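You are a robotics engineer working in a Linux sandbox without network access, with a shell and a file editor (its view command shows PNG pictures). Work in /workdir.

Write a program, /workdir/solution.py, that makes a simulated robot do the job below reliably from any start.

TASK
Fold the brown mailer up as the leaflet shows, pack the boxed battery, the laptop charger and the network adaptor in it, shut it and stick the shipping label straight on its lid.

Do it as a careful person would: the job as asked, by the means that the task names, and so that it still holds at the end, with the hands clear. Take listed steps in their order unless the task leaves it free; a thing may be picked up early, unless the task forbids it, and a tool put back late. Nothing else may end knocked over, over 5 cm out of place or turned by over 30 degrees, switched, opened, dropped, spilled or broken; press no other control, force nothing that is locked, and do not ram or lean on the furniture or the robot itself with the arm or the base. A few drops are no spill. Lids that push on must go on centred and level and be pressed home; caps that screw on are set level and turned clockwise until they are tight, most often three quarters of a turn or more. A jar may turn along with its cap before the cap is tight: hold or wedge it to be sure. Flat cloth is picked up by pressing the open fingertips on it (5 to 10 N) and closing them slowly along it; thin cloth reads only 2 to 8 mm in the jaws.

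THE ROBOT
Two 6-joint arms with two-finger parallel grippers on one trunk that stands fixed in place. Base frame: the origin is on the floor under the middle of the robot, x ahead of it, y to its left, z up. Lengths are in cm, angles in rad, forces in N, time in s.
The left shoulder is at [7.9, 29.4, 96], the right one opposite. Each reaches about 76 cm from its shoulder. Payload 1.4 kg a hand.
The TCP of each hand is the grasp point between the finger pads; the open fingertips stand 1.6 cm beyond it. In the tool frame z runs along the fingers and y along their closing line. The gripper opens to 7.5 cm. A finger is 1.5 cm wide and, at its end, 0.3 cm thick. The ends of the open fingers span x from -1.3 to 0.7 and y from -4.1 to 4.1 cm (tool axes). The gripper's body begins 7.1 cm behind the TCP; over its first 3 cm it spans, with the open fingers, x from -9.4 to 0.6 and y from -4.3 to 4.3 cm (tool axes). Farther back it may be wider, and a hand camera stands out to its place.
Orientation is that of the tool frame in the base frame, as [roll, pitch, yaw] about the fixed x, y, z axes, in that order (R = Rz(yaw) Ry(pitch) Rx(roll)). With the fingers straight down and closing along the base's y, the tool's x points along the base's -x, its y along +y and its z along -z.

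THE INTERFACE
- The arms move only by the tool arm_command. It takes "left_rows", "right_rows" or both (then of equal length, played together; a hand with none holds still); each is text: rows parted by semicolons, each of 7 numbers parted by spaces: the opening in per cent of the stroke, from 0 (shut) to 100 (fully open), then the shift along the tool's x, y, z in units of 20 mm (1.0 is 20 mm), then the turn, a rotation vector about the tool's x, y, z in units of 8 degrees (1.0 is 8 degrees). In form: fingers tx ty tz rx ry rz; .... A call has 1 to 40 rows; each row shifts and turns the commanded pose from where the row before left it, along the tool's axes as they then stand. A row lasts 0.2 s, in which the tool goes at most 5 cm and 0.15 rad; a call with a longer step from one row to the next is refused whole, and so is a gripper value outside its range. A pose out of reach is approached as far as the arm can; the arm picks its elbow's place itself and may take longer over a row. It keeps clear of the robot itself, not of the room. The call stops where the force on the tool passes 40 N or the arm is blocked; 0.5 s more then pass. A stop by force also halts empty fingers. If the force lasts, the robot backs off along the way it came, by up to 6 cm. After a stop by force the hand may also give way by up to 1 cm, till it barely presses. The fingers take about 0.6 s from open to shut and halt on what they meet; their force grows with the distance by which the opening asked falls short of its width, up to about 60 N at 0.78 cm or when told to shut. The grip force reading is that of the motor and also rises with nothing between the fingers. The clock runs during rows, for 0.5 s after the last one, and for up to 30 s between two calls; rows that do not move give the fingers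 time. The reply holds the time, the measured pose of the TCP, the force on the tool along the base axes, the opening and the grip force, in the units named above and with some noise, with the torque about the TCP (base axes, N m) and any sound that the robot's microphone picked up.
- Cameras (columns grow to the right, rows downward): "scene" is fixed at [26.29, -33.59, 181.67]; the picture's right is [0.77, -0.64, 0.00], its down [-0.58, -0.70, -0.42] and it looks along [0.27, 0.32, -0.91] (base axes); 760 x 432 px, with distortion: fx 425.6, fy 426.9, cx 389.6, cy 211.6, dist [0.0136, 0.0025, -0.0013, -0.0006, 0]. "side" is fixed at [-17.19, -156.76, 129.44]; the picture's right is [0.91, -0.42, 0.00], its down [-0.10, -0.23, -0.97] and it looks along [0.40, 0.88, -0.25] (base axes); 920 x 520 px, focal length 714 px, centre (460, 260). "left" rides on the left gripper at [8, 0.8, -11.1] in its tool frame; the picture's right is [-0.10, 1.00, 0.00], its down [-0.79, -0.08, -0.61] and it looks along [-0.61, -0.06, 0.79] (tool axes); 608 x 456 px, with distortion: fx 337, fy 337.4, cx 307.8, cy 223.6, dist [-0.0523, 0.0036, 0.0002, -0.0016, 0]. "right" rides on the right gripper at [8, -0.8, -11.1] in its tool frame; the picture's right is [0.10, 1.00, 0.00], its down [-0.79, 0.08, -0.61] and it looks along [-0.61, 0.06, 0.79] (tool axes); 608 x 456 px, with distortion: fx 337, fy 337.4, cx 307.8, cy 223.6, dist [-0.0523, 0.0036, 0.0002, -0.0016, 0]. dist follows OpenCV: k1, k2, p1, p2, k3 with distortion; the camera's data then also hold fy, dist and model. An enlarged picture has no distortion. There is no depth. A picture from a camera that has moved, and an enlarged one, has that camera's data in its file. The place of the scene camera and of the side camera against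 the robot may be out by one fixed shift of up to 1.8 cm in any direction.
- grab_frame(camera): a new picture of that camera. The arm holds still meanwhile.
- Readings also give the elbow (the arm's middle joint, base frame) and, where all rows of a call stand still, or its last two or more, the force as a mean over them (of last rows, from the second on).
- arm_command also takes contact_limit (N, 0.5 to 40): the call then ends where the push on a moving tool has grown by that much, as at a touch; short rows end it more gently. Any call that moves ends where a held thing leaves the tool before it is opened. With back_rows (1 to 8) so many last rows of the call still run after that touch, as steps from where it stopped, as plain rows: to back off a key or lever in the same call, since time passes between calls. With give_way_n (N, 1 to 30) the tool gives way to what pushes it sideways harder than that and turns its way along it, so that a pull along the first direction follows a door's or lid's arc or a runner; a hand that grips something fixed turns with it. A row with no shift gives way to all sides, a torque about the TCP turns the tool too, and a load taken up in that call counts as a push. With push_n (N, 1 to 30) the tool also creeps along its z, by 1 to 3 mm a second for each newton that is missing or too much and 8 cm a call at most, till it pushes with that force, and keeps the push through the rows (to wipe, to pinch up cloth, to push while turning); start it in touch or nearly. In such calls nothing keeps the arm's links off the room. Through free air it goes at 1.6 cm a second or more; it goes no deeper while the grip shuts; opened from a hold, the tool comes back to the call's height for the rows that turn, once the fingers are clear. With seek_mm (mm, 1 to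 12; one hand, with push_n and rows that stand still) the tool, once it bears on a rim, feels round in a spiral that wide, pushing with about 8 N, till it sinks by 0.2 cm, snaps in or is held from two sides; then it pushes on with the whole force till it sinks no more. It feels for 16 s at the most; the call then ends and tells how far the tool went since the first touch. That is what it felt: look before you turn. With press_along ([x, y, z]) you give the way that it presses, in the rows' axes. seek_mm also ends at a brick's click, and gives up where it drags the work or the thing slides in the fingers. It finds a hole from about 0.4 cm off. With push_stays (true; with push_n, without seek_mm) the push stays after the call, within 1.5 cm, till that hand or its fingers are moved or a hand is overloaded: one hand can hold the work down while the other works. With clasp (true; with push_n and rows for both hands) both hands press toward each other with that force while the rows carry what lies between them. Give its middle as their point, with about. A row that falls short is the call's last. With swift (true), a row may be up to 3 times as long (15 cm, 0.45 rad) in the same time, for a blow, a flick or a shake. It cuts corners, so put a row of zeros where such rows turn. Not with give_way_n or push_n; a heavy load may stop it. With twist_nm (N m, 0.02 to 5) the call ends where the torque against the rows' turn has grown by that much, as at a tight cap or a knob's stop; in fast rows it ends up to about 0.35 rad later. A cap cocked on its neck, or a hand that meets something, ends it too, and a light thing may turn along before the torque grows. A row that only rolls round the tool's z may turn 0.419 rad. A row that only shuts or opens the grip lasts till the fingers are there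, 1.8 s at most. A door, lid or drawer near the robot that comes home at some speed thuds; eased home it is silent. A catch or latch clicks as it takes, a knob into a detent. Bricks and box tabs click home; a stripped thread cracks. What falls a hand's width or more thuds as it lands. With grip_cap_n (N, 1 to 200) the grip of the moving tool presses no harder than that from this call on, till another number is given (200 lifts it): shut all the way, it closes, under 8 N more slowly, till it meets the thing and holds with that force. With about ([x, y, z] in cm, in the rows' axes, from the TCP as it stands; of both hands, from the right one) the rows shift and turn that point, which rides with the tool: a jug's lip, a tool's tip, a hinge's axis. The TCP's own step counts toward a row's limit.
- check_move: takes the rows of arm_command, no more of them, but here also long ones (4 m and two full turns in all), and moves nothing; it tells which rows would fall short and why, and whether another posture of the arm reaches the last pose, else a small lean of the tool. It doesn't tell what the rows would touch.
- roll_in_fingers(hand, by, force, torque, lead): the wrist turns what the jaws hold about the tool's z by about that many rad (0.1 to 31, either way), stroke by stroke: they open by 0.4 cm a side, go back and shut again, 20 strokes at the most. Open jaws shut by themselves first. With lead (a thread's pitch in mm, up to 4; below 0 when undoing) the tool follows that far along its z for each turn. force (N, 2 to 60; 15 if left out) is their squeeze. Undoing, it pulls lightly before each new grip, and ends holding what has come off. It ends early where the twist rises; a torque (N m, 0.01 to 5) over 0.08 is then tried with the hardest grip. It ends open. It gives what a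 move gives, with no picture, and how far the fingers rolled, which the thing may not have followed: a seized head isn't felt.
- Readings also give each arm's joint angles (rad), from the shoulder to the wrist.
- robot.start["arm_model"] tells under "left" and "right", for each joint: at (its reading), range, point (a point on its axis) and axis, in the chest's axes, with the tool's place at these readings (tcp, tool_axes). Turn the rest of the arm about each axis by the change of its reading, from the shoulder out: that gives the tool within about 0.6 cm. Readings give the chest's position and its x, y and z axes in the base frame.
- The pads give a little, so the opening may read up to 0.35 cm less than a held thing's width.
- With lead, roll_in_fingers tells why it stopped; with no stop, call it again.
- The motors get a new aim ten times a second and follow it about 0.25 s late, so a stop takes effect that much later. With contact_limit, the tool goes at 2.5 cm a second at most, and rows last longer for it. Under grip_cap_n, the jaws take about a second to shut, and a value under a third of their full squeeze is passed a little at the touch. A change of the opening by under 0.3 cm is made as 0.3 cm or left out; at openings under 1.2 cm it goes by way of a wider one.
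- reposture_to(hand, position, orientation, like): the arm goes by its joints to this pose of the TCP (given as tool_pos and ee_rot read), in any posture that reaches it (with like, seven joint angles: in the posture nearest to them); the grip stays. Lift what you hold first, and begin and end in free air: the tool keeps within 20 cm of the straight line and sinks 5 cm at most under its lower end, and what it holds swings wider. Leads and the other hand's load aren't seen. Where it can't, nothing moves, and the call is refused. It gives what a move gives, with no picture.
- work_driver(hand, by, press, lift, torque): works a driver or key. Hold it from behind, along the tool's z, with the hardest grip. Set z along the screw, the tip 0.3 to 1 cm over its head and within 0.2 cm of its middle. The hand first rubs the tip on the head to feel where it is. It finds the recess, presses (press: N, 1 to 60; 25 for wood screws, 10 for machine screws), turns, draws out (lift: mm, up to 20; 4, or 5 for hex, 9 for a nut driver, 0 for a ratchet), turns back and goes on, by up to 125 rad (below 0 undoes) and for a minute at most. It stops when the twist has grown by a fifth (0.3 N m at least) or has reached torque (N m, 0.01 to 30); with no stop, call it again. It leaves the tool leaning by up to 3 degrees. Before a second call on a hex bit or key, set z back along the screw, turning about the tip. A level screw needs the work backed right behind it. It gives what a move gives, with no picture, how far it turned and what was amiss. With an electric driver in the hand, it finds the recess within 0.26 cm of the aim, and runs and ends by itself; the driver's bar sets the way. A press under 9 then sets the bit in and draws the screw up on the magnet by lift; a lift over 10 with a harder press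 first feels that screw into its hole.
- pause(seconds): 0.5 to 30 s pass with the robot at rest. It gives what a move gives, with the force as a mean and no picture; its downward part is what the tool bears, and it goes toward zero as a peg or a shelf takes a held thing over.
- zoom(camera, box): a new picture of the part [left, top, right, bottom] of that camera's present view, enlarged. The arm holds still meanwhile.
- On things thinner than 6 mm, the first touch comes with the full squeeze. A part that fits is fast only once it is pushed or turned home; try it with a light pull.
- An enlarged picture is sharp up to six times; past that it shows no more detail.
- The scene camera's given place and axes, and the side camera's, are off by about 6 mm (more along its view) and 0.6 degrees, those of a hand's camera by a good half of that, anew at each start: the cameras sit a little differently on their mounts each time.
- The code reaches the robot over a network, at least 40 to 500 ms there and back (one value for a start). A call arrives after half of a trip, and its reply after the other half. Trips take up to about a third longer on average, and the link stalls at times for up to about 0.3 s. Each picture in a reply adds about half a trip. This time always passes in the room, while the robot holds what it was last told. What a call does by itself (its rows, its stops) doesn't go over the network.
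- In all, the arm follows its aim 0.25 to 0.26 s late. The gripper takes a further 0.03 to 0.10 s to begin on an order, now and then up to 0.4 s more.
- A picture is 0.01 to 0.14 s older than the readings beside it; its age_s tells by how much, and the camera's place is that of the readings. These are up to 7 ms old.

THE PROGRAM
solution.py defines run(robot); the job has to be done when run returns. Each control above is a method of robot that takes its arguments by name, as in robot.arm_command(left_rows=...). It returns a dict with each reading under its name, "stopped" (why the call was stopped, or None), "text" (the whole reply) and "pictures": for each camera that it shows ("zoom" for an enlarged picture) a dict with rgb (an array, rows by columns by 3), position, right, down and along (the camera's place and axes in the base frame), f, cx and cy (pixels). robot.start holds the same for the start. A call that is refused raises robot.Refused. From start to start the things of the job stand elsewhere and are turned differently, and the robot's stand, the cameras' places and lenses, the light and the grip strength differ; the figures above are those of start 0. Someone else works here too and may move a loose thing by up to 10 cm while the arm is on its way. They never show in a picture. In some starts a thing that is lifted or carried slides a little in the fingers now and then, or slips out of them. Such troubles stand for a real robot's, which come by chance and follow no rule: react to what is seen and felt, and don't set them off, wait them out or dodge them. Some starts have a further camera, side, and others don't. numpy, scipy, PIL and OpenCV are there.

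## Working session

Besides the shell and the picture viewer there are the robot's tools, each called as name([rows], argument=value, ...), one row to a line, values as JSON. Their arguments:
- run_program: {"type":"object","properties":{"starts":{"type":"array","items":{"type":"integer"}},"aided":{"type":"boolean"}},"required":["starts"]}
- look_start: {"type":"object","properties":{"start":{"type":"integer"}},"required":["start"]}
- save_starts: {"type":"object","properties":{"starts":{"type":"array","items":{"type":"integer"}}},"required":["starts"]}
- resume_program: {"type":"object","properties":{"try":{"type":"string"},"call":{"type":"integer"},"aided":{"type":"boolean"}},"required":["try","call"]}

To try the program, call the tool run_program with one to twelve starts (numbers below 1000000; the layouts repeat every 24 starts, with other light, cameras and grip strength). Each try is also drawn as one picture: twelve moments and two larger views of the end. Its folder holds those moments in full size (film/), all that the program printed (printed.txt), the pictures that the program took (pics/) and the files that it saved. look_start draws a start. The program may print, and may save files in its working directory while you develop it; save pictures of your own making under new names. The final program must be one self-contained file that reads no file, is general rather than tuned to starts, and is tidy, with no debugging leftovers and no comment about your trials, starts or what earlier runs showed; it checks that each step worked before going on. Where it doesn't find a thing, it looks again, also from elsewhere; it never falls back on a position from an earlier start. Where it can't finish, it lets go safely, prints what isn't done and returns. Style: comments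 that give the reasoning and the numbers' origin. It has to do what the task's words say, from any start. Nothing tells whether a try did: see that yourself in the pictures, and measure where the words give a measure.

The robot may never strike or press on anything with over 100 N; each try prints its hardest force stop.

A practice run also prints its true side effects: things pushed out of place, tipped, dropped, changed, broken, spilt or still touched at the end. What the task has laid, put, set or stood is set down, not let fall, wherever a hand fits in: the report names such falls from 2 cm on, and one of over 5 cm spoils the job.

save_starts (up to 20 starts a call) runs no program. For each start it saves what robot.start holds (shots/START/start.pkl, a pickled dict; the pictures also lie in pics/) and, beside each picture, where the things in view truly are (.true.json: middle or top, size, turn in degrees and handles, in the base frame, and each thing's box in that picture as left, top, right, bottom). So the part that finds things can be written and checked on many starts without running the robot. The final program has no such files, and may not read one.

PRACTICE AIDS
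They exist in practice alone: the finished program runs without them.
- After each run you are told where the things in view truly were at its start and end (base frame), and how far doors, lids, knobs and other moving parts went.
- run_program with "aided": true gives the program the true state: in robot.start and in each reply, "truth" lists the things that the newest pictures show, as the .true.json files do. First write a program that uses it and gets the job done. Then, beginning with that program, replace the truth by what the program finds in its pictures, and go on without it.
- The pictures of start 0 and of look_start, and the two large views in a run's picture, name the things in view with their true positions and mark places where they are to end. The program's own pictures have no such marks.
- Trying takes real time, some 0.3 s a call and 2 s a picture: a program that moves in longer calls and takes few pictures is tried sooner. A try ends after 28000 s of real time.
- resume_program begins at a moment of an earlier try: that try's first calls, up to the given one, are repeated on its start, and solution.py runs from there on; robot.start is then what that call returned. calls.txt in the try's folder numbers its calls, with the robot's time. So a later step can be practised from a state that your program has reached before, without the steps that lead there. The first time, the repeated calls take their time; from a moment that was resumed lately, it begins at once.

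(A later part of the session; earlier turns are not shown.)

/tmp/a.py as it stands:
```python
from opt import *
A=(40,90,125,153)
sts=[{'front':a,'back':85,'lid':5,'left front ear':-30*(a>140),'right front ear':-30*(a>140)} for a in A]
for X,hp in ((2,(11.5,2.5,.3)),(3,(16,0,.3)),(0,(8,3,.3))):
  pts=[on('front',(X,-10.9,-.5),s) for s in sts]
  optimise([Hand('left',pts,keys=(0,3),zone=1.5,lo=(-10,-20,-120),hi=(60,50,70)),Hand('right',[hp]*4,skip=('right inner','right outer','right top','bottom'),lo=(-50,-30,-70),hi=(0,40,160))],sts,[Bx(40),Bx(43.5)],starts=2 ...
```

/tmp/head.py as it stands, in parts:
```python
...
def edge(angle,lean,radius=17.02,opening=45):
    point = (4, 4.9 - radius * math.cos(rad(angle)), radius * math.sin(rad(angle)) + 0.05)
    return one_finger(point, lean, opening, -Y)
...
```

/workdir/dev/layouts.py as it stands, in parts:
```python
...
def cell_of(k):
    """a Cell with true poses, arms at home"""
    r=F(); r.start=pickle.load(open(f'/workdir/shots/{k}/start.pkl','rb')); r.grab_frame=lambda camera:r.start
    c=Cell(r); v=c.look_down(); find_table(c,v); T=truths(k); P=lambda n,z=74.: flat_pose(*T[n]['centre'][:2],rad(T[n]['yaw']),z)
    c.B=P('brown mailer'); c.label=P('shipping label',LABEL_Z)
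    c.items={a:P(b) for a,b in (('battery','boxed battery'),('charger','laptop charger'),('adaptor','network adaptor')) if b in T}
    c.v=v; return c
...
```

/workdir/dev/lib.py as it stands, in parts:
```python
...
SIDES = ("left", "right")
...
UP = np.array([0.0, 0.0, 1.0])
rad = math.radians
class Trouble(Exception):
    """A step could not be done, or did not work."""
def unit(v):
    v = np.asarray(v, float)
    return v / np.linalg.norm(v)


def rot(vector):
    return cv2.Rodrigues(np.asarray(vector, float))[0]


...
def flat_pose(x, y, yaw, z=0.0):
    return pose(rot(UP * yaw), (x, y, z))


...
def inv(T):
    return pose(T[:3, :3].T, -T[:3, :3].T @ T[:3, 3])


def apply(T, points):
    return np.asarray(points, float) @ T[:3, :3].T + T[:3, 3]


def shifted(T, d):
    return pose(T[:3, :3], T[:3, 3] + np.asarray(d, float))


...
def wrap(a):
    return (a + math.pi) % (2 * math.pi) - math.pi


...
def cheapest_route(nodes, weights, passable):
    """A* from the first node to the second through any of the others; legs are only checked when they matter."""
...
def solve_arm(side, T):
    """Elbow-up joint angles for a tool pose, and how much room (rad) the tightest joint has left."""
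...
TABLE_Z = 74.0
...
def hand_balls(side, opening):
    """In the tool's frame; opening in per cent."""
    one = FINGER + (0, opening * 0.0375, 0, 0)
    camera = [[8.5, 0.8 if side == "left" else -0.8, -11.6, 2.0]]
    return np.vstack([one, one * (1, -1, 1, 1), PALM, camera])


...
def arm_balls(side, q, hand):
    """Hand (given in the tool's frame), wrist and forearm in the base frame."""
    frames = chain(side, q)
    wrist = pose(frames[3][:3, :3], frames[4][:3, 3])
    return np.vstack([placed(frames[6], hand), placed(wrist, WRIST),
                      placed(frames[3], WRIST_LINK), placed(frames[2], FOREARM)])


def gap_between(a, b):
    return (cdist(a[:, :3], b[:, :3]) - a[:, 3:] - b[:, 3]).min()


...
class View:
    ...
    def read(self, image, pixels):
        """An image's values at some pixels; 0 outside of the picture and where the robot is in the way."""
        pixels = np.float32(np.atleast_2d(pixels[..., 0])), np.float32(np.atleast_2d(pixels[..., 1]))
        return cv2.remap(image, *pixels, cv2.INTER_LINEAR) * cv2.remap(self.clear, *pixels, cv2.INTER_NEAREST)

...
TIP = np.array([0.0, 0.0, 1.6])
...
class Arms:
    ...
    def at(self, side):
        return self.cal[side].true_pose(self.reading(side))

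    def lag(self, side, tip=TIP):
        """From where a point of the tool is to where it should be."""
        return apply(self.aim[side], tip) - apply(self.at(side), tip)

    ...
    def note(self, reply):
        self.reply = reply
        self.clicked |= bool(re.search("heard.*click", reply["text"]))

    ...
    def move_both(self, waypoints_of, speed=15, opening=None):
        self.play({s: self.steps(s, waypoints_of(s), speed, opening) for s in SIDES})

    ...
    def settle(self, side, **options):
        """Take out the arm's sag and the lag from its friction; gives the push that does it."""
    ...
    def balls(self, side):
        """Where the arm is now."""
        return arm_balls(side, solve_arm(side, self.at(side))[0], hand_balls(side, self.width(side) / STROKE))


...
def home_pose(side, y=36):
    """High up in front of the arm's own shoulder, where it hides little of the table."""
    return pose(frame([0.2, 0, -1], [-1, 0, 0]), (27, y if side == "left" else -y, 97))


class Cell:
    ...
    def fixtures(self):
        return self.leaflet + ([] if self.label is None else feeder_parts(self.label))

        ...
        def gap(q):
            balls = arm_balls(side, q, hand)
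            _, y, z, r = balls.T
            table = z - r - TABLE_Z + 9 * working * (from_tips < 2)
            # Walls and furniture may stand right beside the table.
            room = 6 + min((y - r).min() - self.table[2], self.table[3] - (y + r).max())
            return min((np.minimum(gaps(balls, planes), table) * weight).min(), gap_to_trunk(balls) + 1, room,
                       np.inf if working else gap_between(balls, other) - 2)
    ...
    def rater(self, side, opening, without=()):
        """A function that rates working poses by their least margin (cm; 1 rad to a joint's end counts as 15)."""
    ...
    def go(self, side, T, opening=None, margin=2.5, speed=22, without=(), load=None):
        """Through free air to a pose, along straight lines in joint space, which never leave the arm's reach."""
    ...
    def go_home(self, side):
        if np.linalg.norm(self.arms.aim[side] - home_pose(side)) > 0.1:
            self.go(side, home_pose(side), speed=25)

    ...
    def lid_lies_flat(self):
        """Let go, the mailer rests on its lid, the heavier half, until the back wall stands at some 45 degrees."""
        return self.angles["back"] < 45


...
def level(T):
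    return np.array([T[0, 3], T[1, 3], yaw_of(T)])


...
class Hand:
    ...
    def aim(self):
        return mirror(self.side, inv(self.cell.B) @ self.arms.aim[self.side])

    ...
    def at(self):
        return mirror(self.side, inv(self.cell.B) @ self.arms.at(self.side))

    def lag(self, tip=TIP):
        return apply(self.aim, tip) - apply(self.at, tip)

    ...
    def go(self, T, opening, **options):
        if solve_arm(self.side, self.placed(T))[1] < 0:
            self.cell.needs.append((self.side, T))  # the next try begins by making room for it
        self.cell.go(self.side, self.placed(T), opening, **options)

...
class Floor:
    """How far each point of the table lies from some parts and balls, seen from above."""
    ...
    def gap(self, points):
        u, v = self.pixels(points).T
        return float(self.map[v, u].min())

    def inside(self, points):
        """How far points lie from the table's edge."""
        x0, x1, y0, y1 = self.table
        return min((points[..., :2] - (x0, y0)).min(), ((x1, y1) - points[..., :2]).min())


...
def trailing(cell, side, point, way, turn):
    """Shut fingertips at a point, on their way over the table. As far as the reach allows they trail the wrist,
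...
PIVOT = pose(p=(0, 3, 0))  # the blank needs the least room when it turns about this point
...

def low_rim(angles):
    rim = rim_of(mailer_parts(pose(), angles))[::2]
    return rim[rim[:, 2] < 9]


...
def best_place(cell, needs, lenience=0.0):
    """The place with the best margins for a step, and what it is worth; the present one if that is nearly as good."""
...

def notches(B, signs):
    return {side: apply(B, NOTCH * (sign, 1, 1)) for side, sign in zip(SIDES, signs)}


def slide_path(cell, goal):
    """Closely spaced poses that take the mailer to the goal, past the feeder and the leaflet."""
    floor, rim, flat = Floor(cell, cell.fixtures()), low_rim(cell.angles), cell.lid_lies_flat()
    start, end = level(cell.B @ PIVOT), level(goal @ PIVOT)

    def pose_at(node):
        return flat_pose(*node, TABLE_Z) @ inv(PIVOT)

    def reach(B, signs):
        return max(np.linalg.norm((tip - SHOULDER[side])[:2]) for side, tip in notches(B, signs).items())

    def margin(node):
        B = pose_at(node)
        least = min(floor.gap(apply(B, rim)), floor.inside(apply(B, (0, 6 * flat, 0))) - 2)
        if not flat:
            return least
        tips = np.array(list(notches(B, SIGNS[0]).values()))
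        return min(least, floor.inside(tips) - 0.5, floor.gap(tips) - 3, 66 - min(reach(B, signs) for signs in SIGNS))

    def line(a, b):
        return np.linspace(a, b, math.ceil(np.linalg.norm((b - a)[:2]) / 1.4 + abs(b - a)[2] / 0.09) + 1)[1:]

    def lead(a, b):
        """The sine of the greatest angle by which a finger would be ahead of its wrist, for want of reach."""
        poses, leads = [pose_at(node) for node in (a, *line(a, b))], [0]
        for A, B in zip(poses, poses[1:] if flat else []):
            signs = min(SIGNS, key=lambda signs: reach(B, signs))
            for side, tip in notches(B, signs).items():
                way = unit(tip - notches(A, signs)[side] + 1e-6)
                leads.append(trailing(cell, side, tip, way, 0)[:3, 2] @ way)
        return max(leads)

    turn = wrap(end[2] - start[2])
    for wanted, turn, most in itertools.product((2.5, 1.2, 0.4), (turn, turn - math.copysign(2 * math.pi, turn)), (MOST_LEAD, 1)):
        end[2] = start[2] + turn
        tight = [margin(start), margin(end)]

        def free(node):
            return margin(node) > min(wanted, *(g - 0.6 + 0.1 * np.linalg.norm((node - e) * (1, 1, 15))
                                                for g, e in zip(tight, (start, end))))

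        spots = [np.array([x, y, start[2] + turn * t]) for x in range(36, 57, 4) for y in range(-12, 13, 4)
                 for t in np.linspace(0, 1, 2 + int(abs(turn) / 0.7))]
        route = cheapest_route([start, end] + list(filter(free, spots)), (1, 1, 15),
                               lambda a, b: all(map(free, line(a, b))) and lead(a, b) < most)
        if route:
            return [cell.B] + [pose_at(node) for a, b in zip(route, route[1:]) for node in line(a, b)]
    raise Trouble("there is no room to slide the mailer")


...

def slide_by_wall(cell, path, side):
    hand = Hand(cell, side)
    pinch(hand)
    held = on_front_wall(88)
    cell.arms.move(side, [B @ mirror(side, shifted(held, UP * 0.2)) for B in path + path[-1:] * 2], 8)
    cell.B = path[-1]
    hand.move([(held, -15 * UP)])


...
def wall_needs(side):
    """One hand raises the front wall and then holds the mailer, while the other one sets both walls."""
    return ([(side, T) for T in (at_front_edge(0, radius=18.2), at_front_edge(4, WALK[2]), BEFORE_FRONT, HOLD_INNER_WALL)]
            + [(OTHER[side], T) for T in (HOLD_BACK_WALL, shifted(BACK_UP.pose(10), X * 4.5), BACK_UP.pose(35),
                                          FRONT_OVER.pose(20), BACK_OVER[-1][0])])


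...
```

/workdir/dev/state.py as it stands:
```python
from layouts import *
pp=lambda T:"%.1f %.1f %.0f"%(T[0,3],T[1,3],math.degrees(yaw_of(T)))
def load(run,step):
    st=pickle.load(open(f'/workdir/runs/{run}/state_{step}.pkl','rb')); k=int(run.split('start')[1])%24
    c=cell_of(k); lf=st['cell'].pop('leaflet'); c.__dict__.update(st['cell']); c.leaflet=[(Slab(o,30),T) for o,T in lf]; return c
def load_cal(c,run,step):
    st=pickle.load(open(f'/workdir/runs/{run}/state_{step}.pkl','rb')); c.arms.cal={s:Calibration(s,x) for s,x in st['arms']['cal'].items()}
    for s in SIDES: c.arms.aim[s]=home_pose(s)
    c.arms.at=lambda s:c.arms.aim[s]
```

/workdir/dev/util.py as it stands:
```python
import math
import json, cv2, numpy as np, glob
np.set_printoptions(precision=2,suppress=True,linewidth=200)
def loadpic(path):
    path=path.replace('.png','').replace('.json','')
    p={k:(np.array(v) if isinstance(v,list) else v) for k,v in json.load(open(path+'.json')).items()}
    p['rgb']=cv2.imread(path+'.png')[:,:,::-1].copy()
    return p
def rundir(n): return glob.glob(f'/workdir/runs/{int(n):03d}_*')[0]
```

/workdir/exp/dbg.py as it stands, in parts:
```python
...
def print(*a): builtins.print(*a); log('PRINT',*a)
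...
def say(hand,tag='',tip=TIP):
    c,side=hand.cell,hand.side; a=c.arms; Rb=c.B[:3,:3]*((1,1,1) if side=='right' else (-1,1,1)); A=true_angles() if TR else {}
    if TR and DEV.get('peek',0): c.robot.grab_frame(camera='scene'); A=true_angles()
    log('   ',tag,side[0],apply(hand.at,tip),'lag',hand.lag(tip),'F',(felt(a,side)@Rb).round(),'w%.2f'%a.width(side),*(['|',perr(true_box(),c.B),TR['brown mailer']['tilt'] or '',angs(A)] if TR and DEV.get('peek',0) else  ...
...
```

```bash
cd /workdir; grep -n -A22 "def agreement" src/28_vision.py; cat src/48_track.py; ls runs/144_start18/pics | tail -8; cat dev/layouts.py | head -40
```

```text
112:    def agreement(self, parts, stuff, within=0.2):
113-        """How many points of the parts' outline the picture confirms, and which share of those in view that is."""
114-        good = (abs(self.misfit(self.sightings(parts, stuff, within), parts)) < within).sum()
115-        return good, good / max(len(self.outline(parts)[0]), 1)
116-
117-    def shadow(self, parts):
118-        """1 on the pixels that the parts cover."""
119-        mask = np.zeros_like(self.clear)
120-        for slab, T in parts:
121-            corners = np.clip(self.project(apply(T, slab.corners)), -4000, 4000)
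122-            cv2.fillConvexPoly(mask, cv2.convexHull(np.int32(corners * 8)), 1, shift=3)
123-        return mask
124-
125-    def edge_support(self, parts):
126-        """How many centimetres of the panels' visible edges show as a step in brightness, less those that don't."""
127-        points = np.vstack([apply(T, slab.rim) for slab, T in parts])
128-        along = np.vstack([slab.along @ T[:3, :3].T for slab, T in parts])
129-        inward = np.vstack([np.cross(UP, slab.along) @ T[:3, :3].T for slab, T in parts])
130-        rays = points - self.T[:3, 3]
131-        seen = (1 - first_hit(self.T[:3, 3], rays, planes_of(parts))) * np.linalg.norm(rays, axis=1) < 0.7
132-        pixels = self.project(points[seen])
133-        across = (self.project(points[seen] + 0.7 * along[seen]) - pixels)[:, ::-1] * (1, -1)
134-        length = np.linalg.norm(across, axis=1) + 1e-6


# ---------------------------------------------------------------------------
# Seeing where the mailer lies and how far its creases are folded
# ---------------------------------------------------------------------------
TRAVEL = {"bottom": (0, 45), "front": (0, 100), "back": (0, 100), "lid": (-40, 92), "flap": (-10, 110), "ear": (-25, 115),
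          "outer": (0, 90), "inner": (0, 92), "wing": (-10, 110)}
# Where a hand's camera looks from, in the mailer's frame: along its length, and into it from the front.
EYES = ((40, -6, 26), (18, -19, 36))


def covered(views, parts):
    """The cardboard that the parts cover in some pictures, less all else that they cover (cm2)."""
    return sum(np.vdot(view.shadow(parts), view.maps["brown"] * view.clear) / view.scale(parts[0][1][:3, 3]) ** 2
               for view in views)


def likeness(views, B, angles):
    parts = mailer_parts(B, angles)
    return covered(views, parts) + sum(view.edge_support(parts) for view in views)


def fit_mailer(views, B, angles, free, reaches):
    """Refine a state that is nearly right. Any crease may have given a little, the free ones a lot."""
    def state(x):
        return flat_pose(*x[:3], TABLE_Z), dict(zip(CREASES, x[3:]))

    x = np.concatenate([level(B), [angles[name] for name in CREASES]])
    sigma = [1, 1, 0.08] + [6 if name in free else 0.01 if name == "bottom" else 1 for name in CREASES]
    return state(fit_outline(views, lambda x: mailer_parts(*state(x)), "brown", x, sigma, reaches)[0])


def seek_mailer(view, B, angles):
    """The mailer's rough pose from the scene camera, even if it has been pushed or turned a good way.
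    From so far off a shift on the table is a plain shift in the picture."""
    shrink, middle, best = view.scale(B[:3, 3]) / 1.5, apply(B, (0, 3, 0)), (-np.inf, B)

    def small(image):
        return cv2.resize(image, None, fx=1 / shrink, fy=1 / shrink, interpolation=cv2.INTER_AREA)

    brown = np.pad(small(view.maps["brown"] * view.clear), 24)
    # A slide may leave the blank turned any way; the folded box would look much the same the other way round.
    for turn in np.radians(np.arange(-180, 180, 4) if angles["back"] < 45 else np.arange(-48, 49, 4)):
        turned = about(middle, UP * turn) @ B
        _, top, _, corner = cv2.minMaxLoc(cv2.matchTemplate(brown, small(view.shadow(mailer_parts(turned, angles))), cv2.TM_CCORR))
        ray = view.rays(view.project(middle)[None] + (np.array(corner) - 24) * shrink)[0]
        step = view.T[:3, 3] + ray * (middle[2] - view.T[2, 3]) / ray[2] - middle
        best = max(best, (top, shifted(turned, step)), key=lambda option: option[0])
    return best[1]


def place_mailer(views, B, angles, held):
    """The mailer's pose; the first picture is the scene camera's. Only a loose mailer can have gone far."""
    near = fit_mailer(views, B, angles, (), (2.5, 1.2, 0.6))[0]
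    if held:
        return near
    far = fit_mailer(views, seek_mailer(views[0], B, angles), angles, (), (2.5, 1.2, 0.6))[0]
    # A panel that isn't folded as expected would also fit a little better elsewhere.
    return far if likeness(views, far, angles) > likeness(views, near, angles) + 25 * len(views) else near


def scan_creases(views, B, expected, creases):
    """Try the creases over their whole travel. One that doesn't show stays as it was expected."""
    def settings(name, step):
        # The top of an end wall is so narrow that its two creases count as one.
        low, high = TRAVEL[name.split()[-1]]
        return [dict.fromkeys([name, name.replace("inner", "top")], a) for a in np.arange(low, high + 1.0, step)]

    def worth(angles):
        return likeness(views, B, angles) - 0.25 * sum(min(abs(angles[name] - expected[name]), 30) for name in creases)

    def one_by_one(angles):
        for name in creases:
            angles = max([angles] + [{**angles, **setting} for setting in settings(name, 5)], key=worth)
        return angles

    options = [one_by_one(expected)]
    for a, b in (("bottom", "back"), ("bottom", "front"), ("back", "lid"), ("lid", "flap"),
                 ("left outer", "left inner"), ("right outer", "right inner")):
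        if a in creases and b in creases:
            grid = [{**options[0], **first, **second} for first in settings(a, 10) for second in settings(b, 10)]
            grid.sort(key=lambda angles: -covered(views, mailer_parts(B, angles)))
            options.append(one_by_one(max(grid[:15], key=worth)))
    return max(options, key=worth)


def track(views, B, angles, creases, held):
    B = place_mailer(views, B, angles, held)
    B = fit_mailer(views, B, angles, creases, (1.2, 0.6))[0]
    angles = scan_creases(views, B, angles, [name for name in CREASES if name in creases and "top" not in name])
    return fit_mailer(views, B, angles, creases, (1.0, 0.5, 0.4))


def watch(cell, side, eye):
    return cell.peer(side, *apply(cell.B, np.multiply([eye, (3, 2, 7)], (1 if side == "right" else -1, 1, 1))))


def views_of_load(cell, side, eye):
    """Pictures of what one hand holds over the mailer, from above and from the other hand.
    Each is put right by the mailer in it, so no error of a camera or an arm is left between the two."""
    views = [cell.look_down(square_round(cell.B @ pose(p=UP * 8), 17)), watch(cell, OTHER[side], eye)]
    cell.go_home(OTHER[side])
    views = [view for view in views if view is not None]
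    for view in views:
        view.T = cell.B @ inv(fit_mailer([view], cell.B, cell.angles, (), (1.2, 0.6, 0.4))[0]) @ view.T
    return views


def inspect(cell, creases, again=True):
    """Bring the mailer's place up to date, and the angles of some creases."""
    free = [side for side in SIDES if not cell.arms.push[side].any() and side not in (cell.pinching, cell.holding)]
    held, expected = len(free) < 2, cell.B
    creases = [*creases, "bottom"] if "back" in creases and not held and cell.lid_lies_flat() else creases
    try:
        for side in free:
            cell.go_home(side)
        views = [cell.look_down(square_round(cell.B @ pose(p=(0, 5, 4)), 29))]
        # The hands go round the mailer where it truly is.
        cell.B = place_mailer(views, expected, cell.angles, held)
        for side in free if creases else ():
            views += [watch(cell, side, eye) for eye in EYES[:3 - len(free)]]
            cell.go_home(side)
        views = [view for view in views if view is not None]
        B, angles = track(views, expected, cell.angles, creases, held)
        audit(cell, views, B, angles, creases, held, expected)
        if sum(view.agreement(mailer_parts(B, angles), "brown", 0.5)[0] for view in views) < 25:
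            raise Trouble("the mailer does not look as it should")
        cell.B, cell.angles = B, angles
    except Trouble as trouble:
        if not again:
            raise
        # With both hands off it, the mailer is seen better and from more sides.
        note("again look", trouble)
        cell.back_off()
        inspect(cell, creases or ["back", "lid"], False)
255_zoom.json
255_zoom.png
258_zoom.json
258_zoom.png
261_zoom.json
261_zoom.png
265_zoom.json
265_zoom.png
from util import *; from lib import *; import pickle
def truths(k):
    T={}
    for c in ('scene','side','left','right'):
        for t in json.load(open(f'/workdir/shots/{k}/pics/000_{c}.true.json'))['things']: T.setdefault(t['name'],t)
    return T
class F: pass
def cell_of(k):
    """a Cell with true poses, arms at home"""
    r=F(); r.start=pickle.load(open(f'/workdir/shots/{k}/start.pkl','rb')); r.grab_frame=lambda camera:r.start
    c=Cell(r); v=c.look_down(); find_table(c,v); T=truths(k); P=lambda n,z=74.: flat_pose(*T[n]['centre'][:2],rad(T[n]['yaw']),z)
    c.B=P('brown mailer'); c.label=P('shipping label',LABEL_Z)
    c.items={a:P(b) for a,b in (('battery','boxed battery'),('charger','laptop charger'),('adaptor','network adaptor')) if b in T}
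    c.v=v; return c
S=3.0
px=lambda P: np.round(np.stack([(66-P[...,1])*S,(100-P[...,0])*S],-1)).astype(np.int32)
def canvas(c,k):
    im=np.full((int(92*S),int(132*S),3),255,np.uint8); x0,x1,y0,y1=c.table
    cv2.fillConvexPoly(im,px(np.array([(x0,y0),(x1,y0),(x1,y1),(x0,y1)])),(235,215,195))
    for x in range(20,100,10): cv2.line(im,tuple(px(np.array([x,66]))),tuple(px(np.array([x,-66]))),(200,200,200),1)
    for y in range(-60,61,20): cv2.line(im,tuple(px(np.array([0,y]))),tuple(px(np.array([100,y]))),(200,200,200),1)
    for s in SIDES: cv2.circle(im,tuple(px(SHOULDER[s])),int(49*S),(0,160,0),1)
    cv2.putText(im,str(k),(5,20),0,.7,(0,0,0),2); return im
def draw(im,parts,col,fill=True):
    for s,T in parts:
        o=px(apply(T,np.c_[s.outline,np.zeros(len(s.outline))]))
        cv2.fillConvexPoly(im,o,col) if fill else cv2.polylines(im,[o],True,col,1)
def scene(c,k):
    im=canvas(c,k); draw(im,mailer_parts(c.B,{}),(90,150,200)); draw(im,c.leaflet,(160,160,160)); draw(im,feeder_parts(c.label)[:1],(40,40,40)); draw(im,feeder_parts(c.label)[1:],(255,255,255))
    for n,T in c.items.items(): draw(im,item_parts(n,T),{'battery':(255,80,0),'charger':(0,0,0),'adaptor':(0,0,255)}[n])
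    return im
def sheet(ims,name,cols=4):
    while len(ims)%cols: ims.append(ims[0]*0)
    cv2.imwrite(f'/workdir/pics/{name}.png',np.vstack([np.hstack(ims[i:i+cols]) for i in range(0,len(ims),cols)]))
if __name__=='__main__':
    sheet([scene(cell_of(k),k) for k in range(24)],'lay')
```

```bash
cd /workdir; cp -r src old/src_ctx20a; cat > /tmp/e.py <<'E'
from ed import *
import re
p='src/56_place.py'
s=open('/workdir/'+p).read()
a=s.index('NOTCH = '); b=s.index('def low_rim')
s=s[:a]+'''# The inside corners of the blank's right half: where a fingertip sits in each, and which way it opens.
CORNERS = ((14.9, -5.6, -45), (14.9, 5.6, 45), (11.7, 12.45, 5), (9.7, 21.55, 35))
# The corners of the shut fingers, at their end and 3 cm up.
FINGER_END = np.array([(x, s * y, z) for back, y, z in ((-0.6, 0.3, 1.6), (-3.3, 0.72, -1.4)) for x in (back, 0.7) for s in (1, -1)])


'''+s[b:]
a=s.index('def notches'); b=s.index('def slide_by_wall')
s=s[:a]+'''def slide_path(cell, goal):
    """Closely spaced poses that take the mailer to the goal, past the feeder and the leaflet."""
    floor, rim, flat = Floor(cell, cell.fixtures()), low_rim(cell.angles), cell.lid_lies_flat()
    start, end = level(cell.B @ PIVOT), level(goal @ PIVOT)

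    def pose_at(node):
        return flat_pose(*node, TABLE_Z) @ inv(PIVOT)

    def margin(node):
        B = pose_at(node)
        return min(floor.gap(apply(B, rim)), floor.inside(apply(B, (0, 6 * flat, 0))) - 2 - 3 * flat)

    def line(a, b):
        return np.linspace(a, b, math.ceil(np.linalg.norm((b - a)[:2]) / 1.4 + abs(b - a)[2] / 0.09) + 1)[1:]

    turn = wrap(end[2] - start[2])
    for wanted, turn in itertools.product((2.5, 1.2, 0.4), (turn, turn - math.copysign(2 * math.pi, turn))):
        end[2] = start[2] + turn
        tight = [margin(start), margin(end)]

        def free(node):
            return margin(node) > min(wanted, *(g - 0.6 + 0.1 * np.linalg.norm((node - e) * (1, 1, 15))
                                                for g, e in zip(tight, (start, end))))

        spots = [np.array([x, y, start[2] + turn * t]) for x in range(36, 53, 4) for y in range(-12, 13, 4)
                 for t in np.linspace(0, 1, 2 + int(abs(turn) / 0.7))]
        route = cheapest_route([start, end] + list(filter(free, spots)), (1, 1, 15), lambda a, b: all(map(free, line(a, b))))
        if route:
            return [cell.B] + [pose_at(node) for a, b in zip(route, route[1:]) for node in line(a, b)]
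    raise Trouble("there is no room to slide the mailer")


def ramp(T, toward):
    """How high above its lowest point the shut fingers first meet an edge. From 0.3 cm on they would ride over the card."""
    points = FINGER_END @ T[:3, :3].T
    return points[np.argmax(points @ (toward - 1.3 * UP)), 2] - points[:, 2].min()


class Track:
    """The way of one hand's fingertips in a corner of the blank, as far along a path as that hand can go."""

    def __init__(self, cell, path, side, seat, out, turn):
        rate, floor = cell.rater(side, 0, ["mailer"]), Floor(cell, [])
        points = np.array([apply(B, seat) for B in path])
        self.seat, self.out, self.poses, self.ways, self.balls, self.worth = seat, out, [], [], [], []
        for k, (B, point) in enumerate(zip(path, points)):
            way = unit(points[min(k + 2, len(path) - 1)] - points[max(k - 2, 0)] + 1e-6)
            T = trailing(cell, side, point, 0 * way, turn)
            first = shifted(T, B[:3, :3] @ out * 1.6 * (k == 0))
            margin = min(rate([first]), floor.inside(apply(first, TIP)) + 0.3)
            # A rubber tip that is pushed over the table digs in once it is 17 degrees ahead of its wrist,
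            # though a short stroke can't build up much force even then.
            if margin < 0.8 or (T[:3, 2] @ way > 0.25 and k > 4):
                break
            riding = max(ramp(T, -B[:3, :3] @ rot(UP * a) @ out) for a in (-0.85, 0.85))
            self.worth.append(np.interp(riding, (0.15, 0.3), (1, 0.2)) + 0.02 * min(margin, 3))
            self.poses.append(T)
            self.ways.append(way)
            self.balls.append(arm_balls(side, solve_arm(side, T)[0], hand_balls(side, 0))[::2])


def best_tracks(cell, path):
    """Tracks for both hands, in corners that face each other, and how many steps of the path they make."""
    raised = max(cell.angles["front"], cell.angles["bottom"]) > 12
    tracks = {side: [Track(cell, path, side, np.array([s * x, y, 0.1]), rot(UP * rad(way)) @ X * (s, 1, 1), turn)
                     for (x, y, way), s, turn in itertools.product(CORNERS, (1, -1), range(-90, 91, 30)) if y > 10 or not raised]
              for side in SIDES}
    options = []
    for left, right in itertools.product(*tracks.values()):
        line, count = unit(right.seat - left.seat + 1e-6), min(len(left.poses), len(right.poses))
        if count > 1 and min(right.out @ line, -left.out @ line) > 0.78:
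            worth = np.minimum.accumulate(np.minimum(left.worth[:count], right.worth[:count]))
            options.append((worth, left, right))
    best = (0, 0, None)
    for worth, left, right in sorted(options, key=lambda option: -option[0].sum()):
        if worth.sum() > best[0]:
            count = next((k for k in range(len(worth)) if gap_between(left.balls[k], right.balls[k]) < 6.8), len(worth))
            if count > 1 and worth[:count].sum() > best[0]:
                best = (worth[:count].sum(), count, dict(left=left, right=right))
    if best[2] is None:
        raise Trouble("the hands can't reach the blank")
    note("slide", best[1], len(path), "%.1f" % best[0], [t.seat[:2] for t in best[2].values()])
    return best[2], best[1]


def slide_blank(cell, path):
    """Fingertips can't drag card over the table. So they stand on the table and clamp it between two of its corners."""
    arms, (tracks, count) = cell.arms, best_tracks(cell, path[:26])
    line = tracks["right"].seat - tracks["left"].seat

    def beside(side, k, height):
        return shifted(tracks[side].poses[k], path[k][:3, :3] @ tracks[side].out * 1.6 + UP * height)

    def clamping(side, k, ahead):
        # The push ahead makes up for the drag of the tips, which have to bear on the table.
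        inward = path[k][:3, :3] @ unit(line) * (1 if side == "left" else -1)
        return tracks[side].poses[k], 3.5 * inward + ahead * tracks[side].ways[k] - 4 * UP

    for side in SIDES:
        cell.go(side, beside(side, 0, 4), 0)
    arms.move_both(lambda s: [beside(s, 0, 1)], 5)
    level_push = {s: arms.settle(s) * (1, 1, 0) for s in SIDES}
    arms.move_both(lambda s: [(beside(s, 0, 0), level_push[s] - UP * force) for force in (0, 6)], 5)
    [say(Hand(cell, s), "down") for s in SIDES]
    for steps in np.array_split(range(count), math.ceil(count / 7)):
        arms.move_both(lambda s: [clamping(s, k, 3.5 * (k > 0)) for k in (steps[0], *steps, steps[-1])], 8)
        cell.B = path[steps[-1]]
        tips = [apply(arms.at(s), TIP) for s in SIDES]
        note("  ", steps[-1], "span %.1f" % (np.linalg.norm(tips[1] - tips[0]) - np.linalg.norm(line)), *[arms.lag(s) for s in SIDES])
        if abs(np.linalg.norm(tips[1] - tips[0]) - np.linalg.norm(line)) > 1.6:
            break
    arms.move_both(lambda s: [arms.at(s), shifted(arms.at(s), cell.B[:3, :3] @ tracks[s].out + UP), shifted(arms.at(s), UP * 5)], 6)
    for side in SIDES:
        cell.go_home(side)


'''+s[b:]
open('/workdir/'+p,'w').write(s)
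E
cd dev; PYTHONPATH=. python3 /tmp/e.py; cd ..; python3 build.py exp/dbg.py exp/trk.py exp/a.py; cat > dev/slides.py <<'E'
from state import *
import lib,time,sys
np.set_printoptions(precision=1,suppress=True,linewidth=200)
out=[]; lib.note=lambda *a: out.append(' '.join(map(str,a)))
for k in map(int,sys.argv[1:]) if sys.argv[1:] else range(24):
    c=cell_of(k); c.items={}; t=time.time()
    try: c.leaflet=load('144_start%d'%k,'ready').leaflet
    except Exception: pass
    for s in SIDES: c.arms.aim[s]=home_pose(s)
    c.arms.at=lambda s:c.arms.aim[s]
    side=max(SIDES,key=lambda s:best_place(c,wall_needs(s))[1]); goal,w=best_place(c,wall_needs(side)); print(k,pp(c.B),'->',pp(goal),side)
    for n in range(9):
        if np.linalg.norm(goal-c.B)<1e-3: break
        try: path=slide_path(c,goal); tr,count=best_tracks(c,path[:26])
        except Trouble as e: print('    ',e); break
        c.B=path[count-1]; print('    ',out[-1].replace('array',''),'of',len(path),pp(c.B),'lean',[round(max(math.degrees(math.acos(min(1,-T[2,2]))) for T in x.poses[:count])) for x in tr.values()],'%.0fs'%(time.time()-t)); t=time.time()
E
dev/py dev/slides.py
```

```text
0 46.5 -0.7 -62 -> 45.0 0.0 -82 right
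     slide 6 6 6.4 [([-14.9,  -5.6]), ([14.9,  5.6])] of 6 45.0 0.0 -82 lean [0, 21] 3s
1 47.5 -4.1 -110 -> 40.5 0.0 -89 left
     slide 12 12 12.7 [([-14.9,  -5.6]), ([14.9,  5.6])] of 12 40.5 -0.0 -89 lean [0, 0] 3s
2 40.6 6.5 -86 -> 39.0 5.0 -96 left
     slide 5 5 5.3 [([-14.9,  -5.6]), ([14.9,  5.6])] of 5 39.0 5.0 -96 lean [0, 1] 2s
3 42.4 2.2 -100 -> 45.0 -2.5 -96 left
     slide 6 6 6.4 [([-14.9,  -5.6]), ([14.9,  5.6])] of 6 45.0 -2.5 -96 lean [0, 0] 3s
4 45.3 2.2 -81 -> 40.5 0.0 -89 right
     slide 7 7 7.4 [([-14.9,  -5.6]), ([14.9,  5.6])] of 7 40.5 0.0 -89 lean [0, 9] 3s
5 43.8 1.0 -82 -> 39.0 0.0 -103 left
     slide 9 9 9.5 [([-14.9,  -5.6]), ([14.9,  5.6])] of 9 39.0 0.0 -103 lean [0, 4] 3s
6 43.8 8.6 -87 -> 42.0 0.0 -89 left
     slide 8 8 8.5 [([-14.9,   5.6]), ([14.9, -5.6])] of 8 42.0 0.0 -89 lean [0, 0] 1s
7 47.3 6.5 -113 -> 42.0 0.0 -89 right
     slide 11 11 11.6 [([-14.9,  -5.6]), ([14.9,  5.6])] of 11 42.0 0.0 -89 lean [0, 0] 2s
8 31.4 4.0 -106 -> 39.0 0.0 -82 left
     slide 12 12 12.7 [([-14.9,  -5.6]), ([14.9,  5.6])] of 12 39.0 0.0 -82 lean [0, 0] 1s
9 45.6 6.7 -110 -> 40.5 0.0 -89 left
     slide 11 11 11.7 [([-14.9,  -5.6]), ([14.9,  5.6])] of 11 40.5 -0.0 -89 lean [0, 0] 3s
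10 38.1 -4.1 -88 -> 42.0 0.0 -82 right
     slide 7 7 7.4 [([-14.9,  -5.6]), ([14.9,  5.6])] of 7 42.0 0.0 -82 lean [0, 0] 3s
11 40.3 -12.5 32 -> 40.5 0.0 -96 left
     slide 26 26 27.4 [([-14.9,   5.6]), ([14.9, -5.6])] of 34 39.6 -3.9 -65 lean [6, 17] 2s
     slide 9 9 9.5 [([-14.9,  -5.6]), ([14.9,  5.6])] of 9 40.5 0.0 -96 lean [0, 2] 1s
12 52.2 8.5 109 -> 40.5 0.0 -89 left
     slide 16 26 16.7 [([14.9, -5.6]), ([-9.7, 21.6])] of 40 47.6 7.6 171 lean [1, 8] 3s
     slide 18 25 17.6 [([-11.7,  12.4]), ([ 9.7, 21.6])] of 25 41.9 2.8 -118 lean [41, 13] 1s
     slide 8 8 8.5 [([-14.9,  -5.6]), ([14.9,  5.6])] of 8 40.5 -0.0 -89 lean [0, 0] 0s
13 37.6 -9.6 -78 -> 40.5 -2.5 -103 left
     slide 12 12 12.7 [([-14.9,  -5.6]), ([14.9,  5.6])] of 12 40.5 -2.5 -103 lean [0, 0] 2s
14 47.6 2.0 -120 -> 40.5 0.0 -89 right
     slide 12 12 12.7 [([-14.9,  -5.6]), ([14.9,  5.6])] of 12 40.5 -0.0 -89 lean [0, 0] 3s
15 50.8 15.6 54 -> 42.0 5.0 -96 left
     slide 20 26 21.1 [([14.9,  5.6]), ([-14.9,  -5.6])] of 45 40.7 8.0 1 lean [13, 9] 3s
     slide 26 26 14.0 [([-11.7,  12.4]), ([14.9, -5.6])] of 26 42.0 5.0 -96 lean [12, 30] 1s
16 39.0 -3.7 -78 -> 42.0 -2.5 -96 left
     slide 7 7 7.4 [([-14.9,  -5.6]), ([14.9,  5.6])] of 7 42.0 -2.5 -96 lean [0, 0] 3s
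17 46.3 11.0 -131 -> 40.5 7.5 -89 left
     slide 13 13 13.8 [([-14.9,  -5.6]), ([14.9,  5.6])] of 13 40.5 7.5 -89 lean [0, 0] 3s
18 46.4 -21.0 -16 -> 40.5 0.0 -103 left
     slide 26 26 27.6 [([-14.9,   5.6]), ([14.9, -5.6])] of 40 36.2 -3.7 -80 lean [8, 15] 2s
     slide 11 11 11.7 [([-14.9,  -5.6]), ([14.9,  5.6])] of 11 40.5 0.0 -103 lean [0, 0] 1s
19 49.2 0.9 122 -> 40.5 0.0 -75 right
     slide 23 26 24.3 [([11.7, 12.4]), ([-9.7, 21.6])] of 41 39.0 2.5 -148 lean [15, 22] 3s
     slide 18 18 19.1 [([-14.9,  -5.6]), ([14.9,  5.6])] of 18 40.5 -0.0 -75 lean [0, 1] 1s
20 36.9 -7.4 -110 -> 43.5 0.0 -103 left
     slide 10 10 10.6 [([-14.9,  -5.6]), ([14.9,  5.6])] of 10 43.5 0.0 -103 lean [0, 0] 2s
21 43.4 -4.5 -93 -> 45.0 5.0 -96 left
     slide 9 9 9.4 [([-9.7, 21.6]), ([11.7, 12.4])] of 9 45.0 5.0 -96 lean [46, 19] 1s
22 36.0 -4.2 -111 -> 40.5 -7.5 -96 left
     slide 8 8 8.5 [([-14.9,  -5.6]), ([14.9,  5.6])] of 8 40.5 -7.5 -96 lean [0, 0] 1s
23 36.4 -7.2 -80 -> 40.5 0.0 -89 left
     slide 9 9 9.5 [([-14.9,   5.6]), ([14.9, -5.6])] of 9 40.5 0.0 -89 lean [0, 0] 3s
```

```bash
cd /workdir; ls; wc -l src/*; cat exp/a.py; cat exp/dbg.py | head -120
```

```text
build.py
dev
exp
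old
pics
runs
shots
solution.py
src
start0
   205 src/10_geom.py
    84 src/20_mailer.py
    65 src/25_body.py
   180 src/28_vision.py
   192 src/30_motion.py
   180 src/40_cell.py
   245 src/45_survey.py
   135 src/48_track.py
   164 src/50_hand.py
   193 src/53_items.py
   209 src/56_place.py
   369 src/60_fold.py
    86 src/65_pack.py
   153 src/70_close.py
   158 src/80_label.py
    54 src/90_run.py
  2672 total
def d_ready(c):
    get_ready(c)
    if TR:
        DEV['G']=c.B@inv(true_box())
        log('  edge %.1f'%c.table[0],*['%s %s;'%(n[0],perr(T,true_pose_of(n),180)) for n,T in c.items.items()],perr(c.label,true_pose_of('label')))
def d_pack(c):
    pack_all(c)
    if TR: log('  packed',*map(item_in_box,ITEM_SIZES))
def d_label(c):
    try: stick_label(c)
    finally:
        t=TR.get('shipping label')
        if t: log('  label',apply(inv(true_box())@DEV['G'],t['centre']),'%.1f'%(t['yaw']-TR['brown mailer']['yaw']),t['tilt'],np.array(t['foot_top_z'])-74)
def run(robot):
    steps_run(robot,[('ready',d_ready),('walls',fold_walls),('ears',fold_in_ears),('ends',fold_ends),('pack',d_pack),('close',close_up),('label',d_label)],dict(peek=0))
import pickle,base64,builtins,time,traceback,zlib
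np.set_printoptions(precision=1,suppress=True,linewidth=220)
def log(*a):
    with open('log.txt','a') as f: builtins.print(*a,file=f)
def print(*a): builtins.print(*a); log('PRINT',*a)
RESUME={}
TR={}; TRN={}
NAMES={'battery':'boxed battery','charger':'laptop charger','adaptor':'network adaptor','label':'shipping label'}
LONG={n:{'front':'front wall','back':'back wall','flap':'tuck flap'}.get(n,n.replace('outer','outer wall').replace('inner','inner wall').replace(' top',' wall top').replace('wing','lid wing')) for n in CREASES}
class Counting:
    def __init__(s,robot): s._r=robot; s.n=0; s.start=robot.start; s.Refused=robot.Refused; s.pics=0; s.note(robot.start)
    def note(s,r):
        for t in r.get('truth',()):
            n=t['name'].replace('brown mailer ',''); TR[n]=t; TRN[n]=s.n
    def __getattr__(s,name):
        f=getattr(s._r,name)
        def g(**k):
            r=f(**k); s.n+=1; s.note(r); s.pics+=name in('zoom','grab_frame'); s.last=r
            m=re.search('heard[^\n]*',r['text'])
            if m: log('   ',s.n,m.group(0)[:40])
            if r.get('stopped') and 'left the tool' not in r['stopped']: log('   STOP',s.n,r['stopped'][:110])
            m=re.search('[^\n]*short[^\n]*',r['text'])
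            if m: log('   SHORT',s.n,m.group(0)[:160])
            return r
        return g
DEV={'G':np.eye(4)}
def true_pose_of(n,z=74.):
    t=TR[NAMES.get(n,n)]; return DEV['G']@flat_pose(*t['centre'][:2],rad(t['yaw']),z)
def true_box(): return true_pose_of('brown mailer')
def true_angles():
    A={n:TR[LONG[n]]['now'] for n in CREASES if LONG[n] in TR}; Bt=inv(DEV['G'])@true_box()
    for w,sg in (('front',-1),('back',1)):
        best=TRN.get(LONG[w],-1)
        for sd,k in (('left',-1),('right',1)):
            n='%s %s ear'%(sd,w)
            if TRN.get(n,-1)>best and TRN[n]==TRN['brown mailer']:
                best=TRN[n]; a=np.array(TR[n]['axis'])@Bt[:3,:3]*(-k)*sg; A[w]=math.degrees(math.atan2(a[2],a[1]*sg))
        if w=='back' and TRN.get('lid',-1)>best and TRN['lid']==TRN['brown mailer']:
            p=apply(inv(Bt),TR['lid']['pivot']); A[w]=math.degrees(math.atan2(p[2]-.15,p[1]-4.9))
    return A
def perr(T,U,m=360):
    d=inv(U)@T; return '%.1f %.1f %.1f'%(d[0,3],d[1,3],(math.degrees(yaw_of(d))+m/2)%m-m/2)
def pp(T): return '%.1f %.1f %.0f'%(T[0,3],T[1,3],math.degrees(yaw_of(T)))
def short(n): return 'T' if n=='bottom' else ''.join(w[0] for w in n.split())+('l' if n=='flap' else '')
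def angs(A): return ' '.join('%s%.0f'%(short(n),v) for n,v in A.items() if abs(v)>2)
def felt(arms,side):
    q=solve_arm(side,arms.reading(side))[0]; tq=(solve_arm(side,arms.cmd[side])[0]-q)*STIFFNESS; w=1/np.array([.3,.3,.3,.07,.07,.07])
    return np.linalg.lstsq(jacobian(side,q)[:3].T*w[:,None],tq*w,rcond=None)[0]
def say(hand,tag='',tip=TIP):
    c,side=hand.cell,hand.side; a=c.arms; Rb=c.B[:3,:3]*((1,1,1) if side=='right' else (-1,1,1)); A=true_angles() if TR else {}
    if TR and DEV.get('peek',0): c.robot.grab_frame(camera='scene'); A=true_angles()
    log('   ',tag,side[0],apply(hand.at,tip),'lag',hand.lag(tip),'F',(felt(a,side)@Rb).round(),'w%.2f'%a.width(side),*(['|',perr(true_box(),c.B),TR['brown mailer']['tilt'] or '',angs(A)] if TR and DEV.get('peek',0) else []))
def note(*a): log('  ',*a)
def signature(r): return (round(r['clock'],1),)+tuple(np.round(r['left_tool_pos'],1))
def save_state(c,done):
    d={k:v for k,v in c.__dict__.items() if k not in('robot','arms','overhead','rng')}; a={k:v for k,v in c.arms.__dict__.items() if k not in('robot','reply')}
    a['cal']={s:k.x for s,k in a['cal'].items()}; d['leaflet']=[(s.outline,T) for s,T in c.leaflet]
    o={k:getattr(c.overhead,k) for k in('T','f','c','size')}
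    pickle.dump(dict(cell=d,arms=a,over=o,done=done,n=c.robot.n,TR=TR,TRN=TRN,DEV=DEV,pos=c.arms.reply['left_tool_pos']+c.arms.reply['right_tool_pos']),open('state_%s.pkl'%done,'wb'))
def steps_run(robot,steps,dev={}):
    robot=Counting(robot); first=0; names=[n for n,_ in steps]
    pos=np.array(robot.start.get('left_tool_pos',[0]*3)+robot.start.get('right_tool_pos',[0]*3))
    sts=[pickle.loads(zlib.decompress(base64.b64decode(b))) for b in RESUME.values()] if robot.start.get('clock',1)>0.5 else []
    if sts:
        st=min(sts,key=lambda s:np.abs(pos-s['pos']).sum()); c=Cell.__new__(Cell); c.__dict__.update(st['cell']); c.robot=robot; [c.__dict__.setdefault(k,v) for k,v in dict(needs=[],packed=[],locked=[],pinched="front",pinching=None,holding=None).items()]; c.rng=np.random.default_rng(0)
        c.leaflet=[(Slab(o,30),T) for o,T in c.leaflet]; c.overhead=View.__new__(View); c.overhead.__dict__.update(st['over'])
        a=c.arms=Arms.__new__(Arms); a.__dict__.update(st['arms']); a.astray=set(); a.robot=robot; a.reply=robot.start; a.cal={s:Calibration(s,x) for s,x in a.cal.items()}
        robot.n=st['n']; TR.update(st['TR']); TRN.update(st['TRN']); DEV.update(st['DEV']); first=names.index(st['done'])+1
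    else: c=Cell(robot)
    DEV['t0']=time.process_time(); DEV.update(dev)
    for n,f in steps[first:]:
        try: f(c)
        except Exception as e:
            log('FAIL',n,repr(e) if isinstance(e,Trouble) else traceback.format_exc()[-700:]); break
        c.arms.wait(.5); save_state(c,n)
        log('==',n,'n%d t%.0f p%d cpu%.0f'%(robot.n,c.arms.reply['clock'],robot.pics,time.process_time()-DEV['t0']),pp(c.B),'')
    return c
def d_cal_old(c):
    look_round(c); e=calibrate(c); log('  cal max',round(max(np.median(x) for x in e),2),len(e))
    if TR:
        DEV['G']=c.B@inv(true_box()); log('  gauge',perr(c.B,inv(DEV['G'])@c.B))
    v=c.look_down(); find_table(c,v); L=find_label(c.look_down(square_round(c.label,14)),c.label[:2,3],5); c.label=c.label if L is None else L
    for n in ITEM_SIZES: locate(c,n)
    if TR: log('  edge %.1f'%c.table[0],*['%s %s;'%(n[0],perr(T,true_pose_of(n),180)) for n,T in c.items.items()],perr(c.label,true_pose_of('label')))
```

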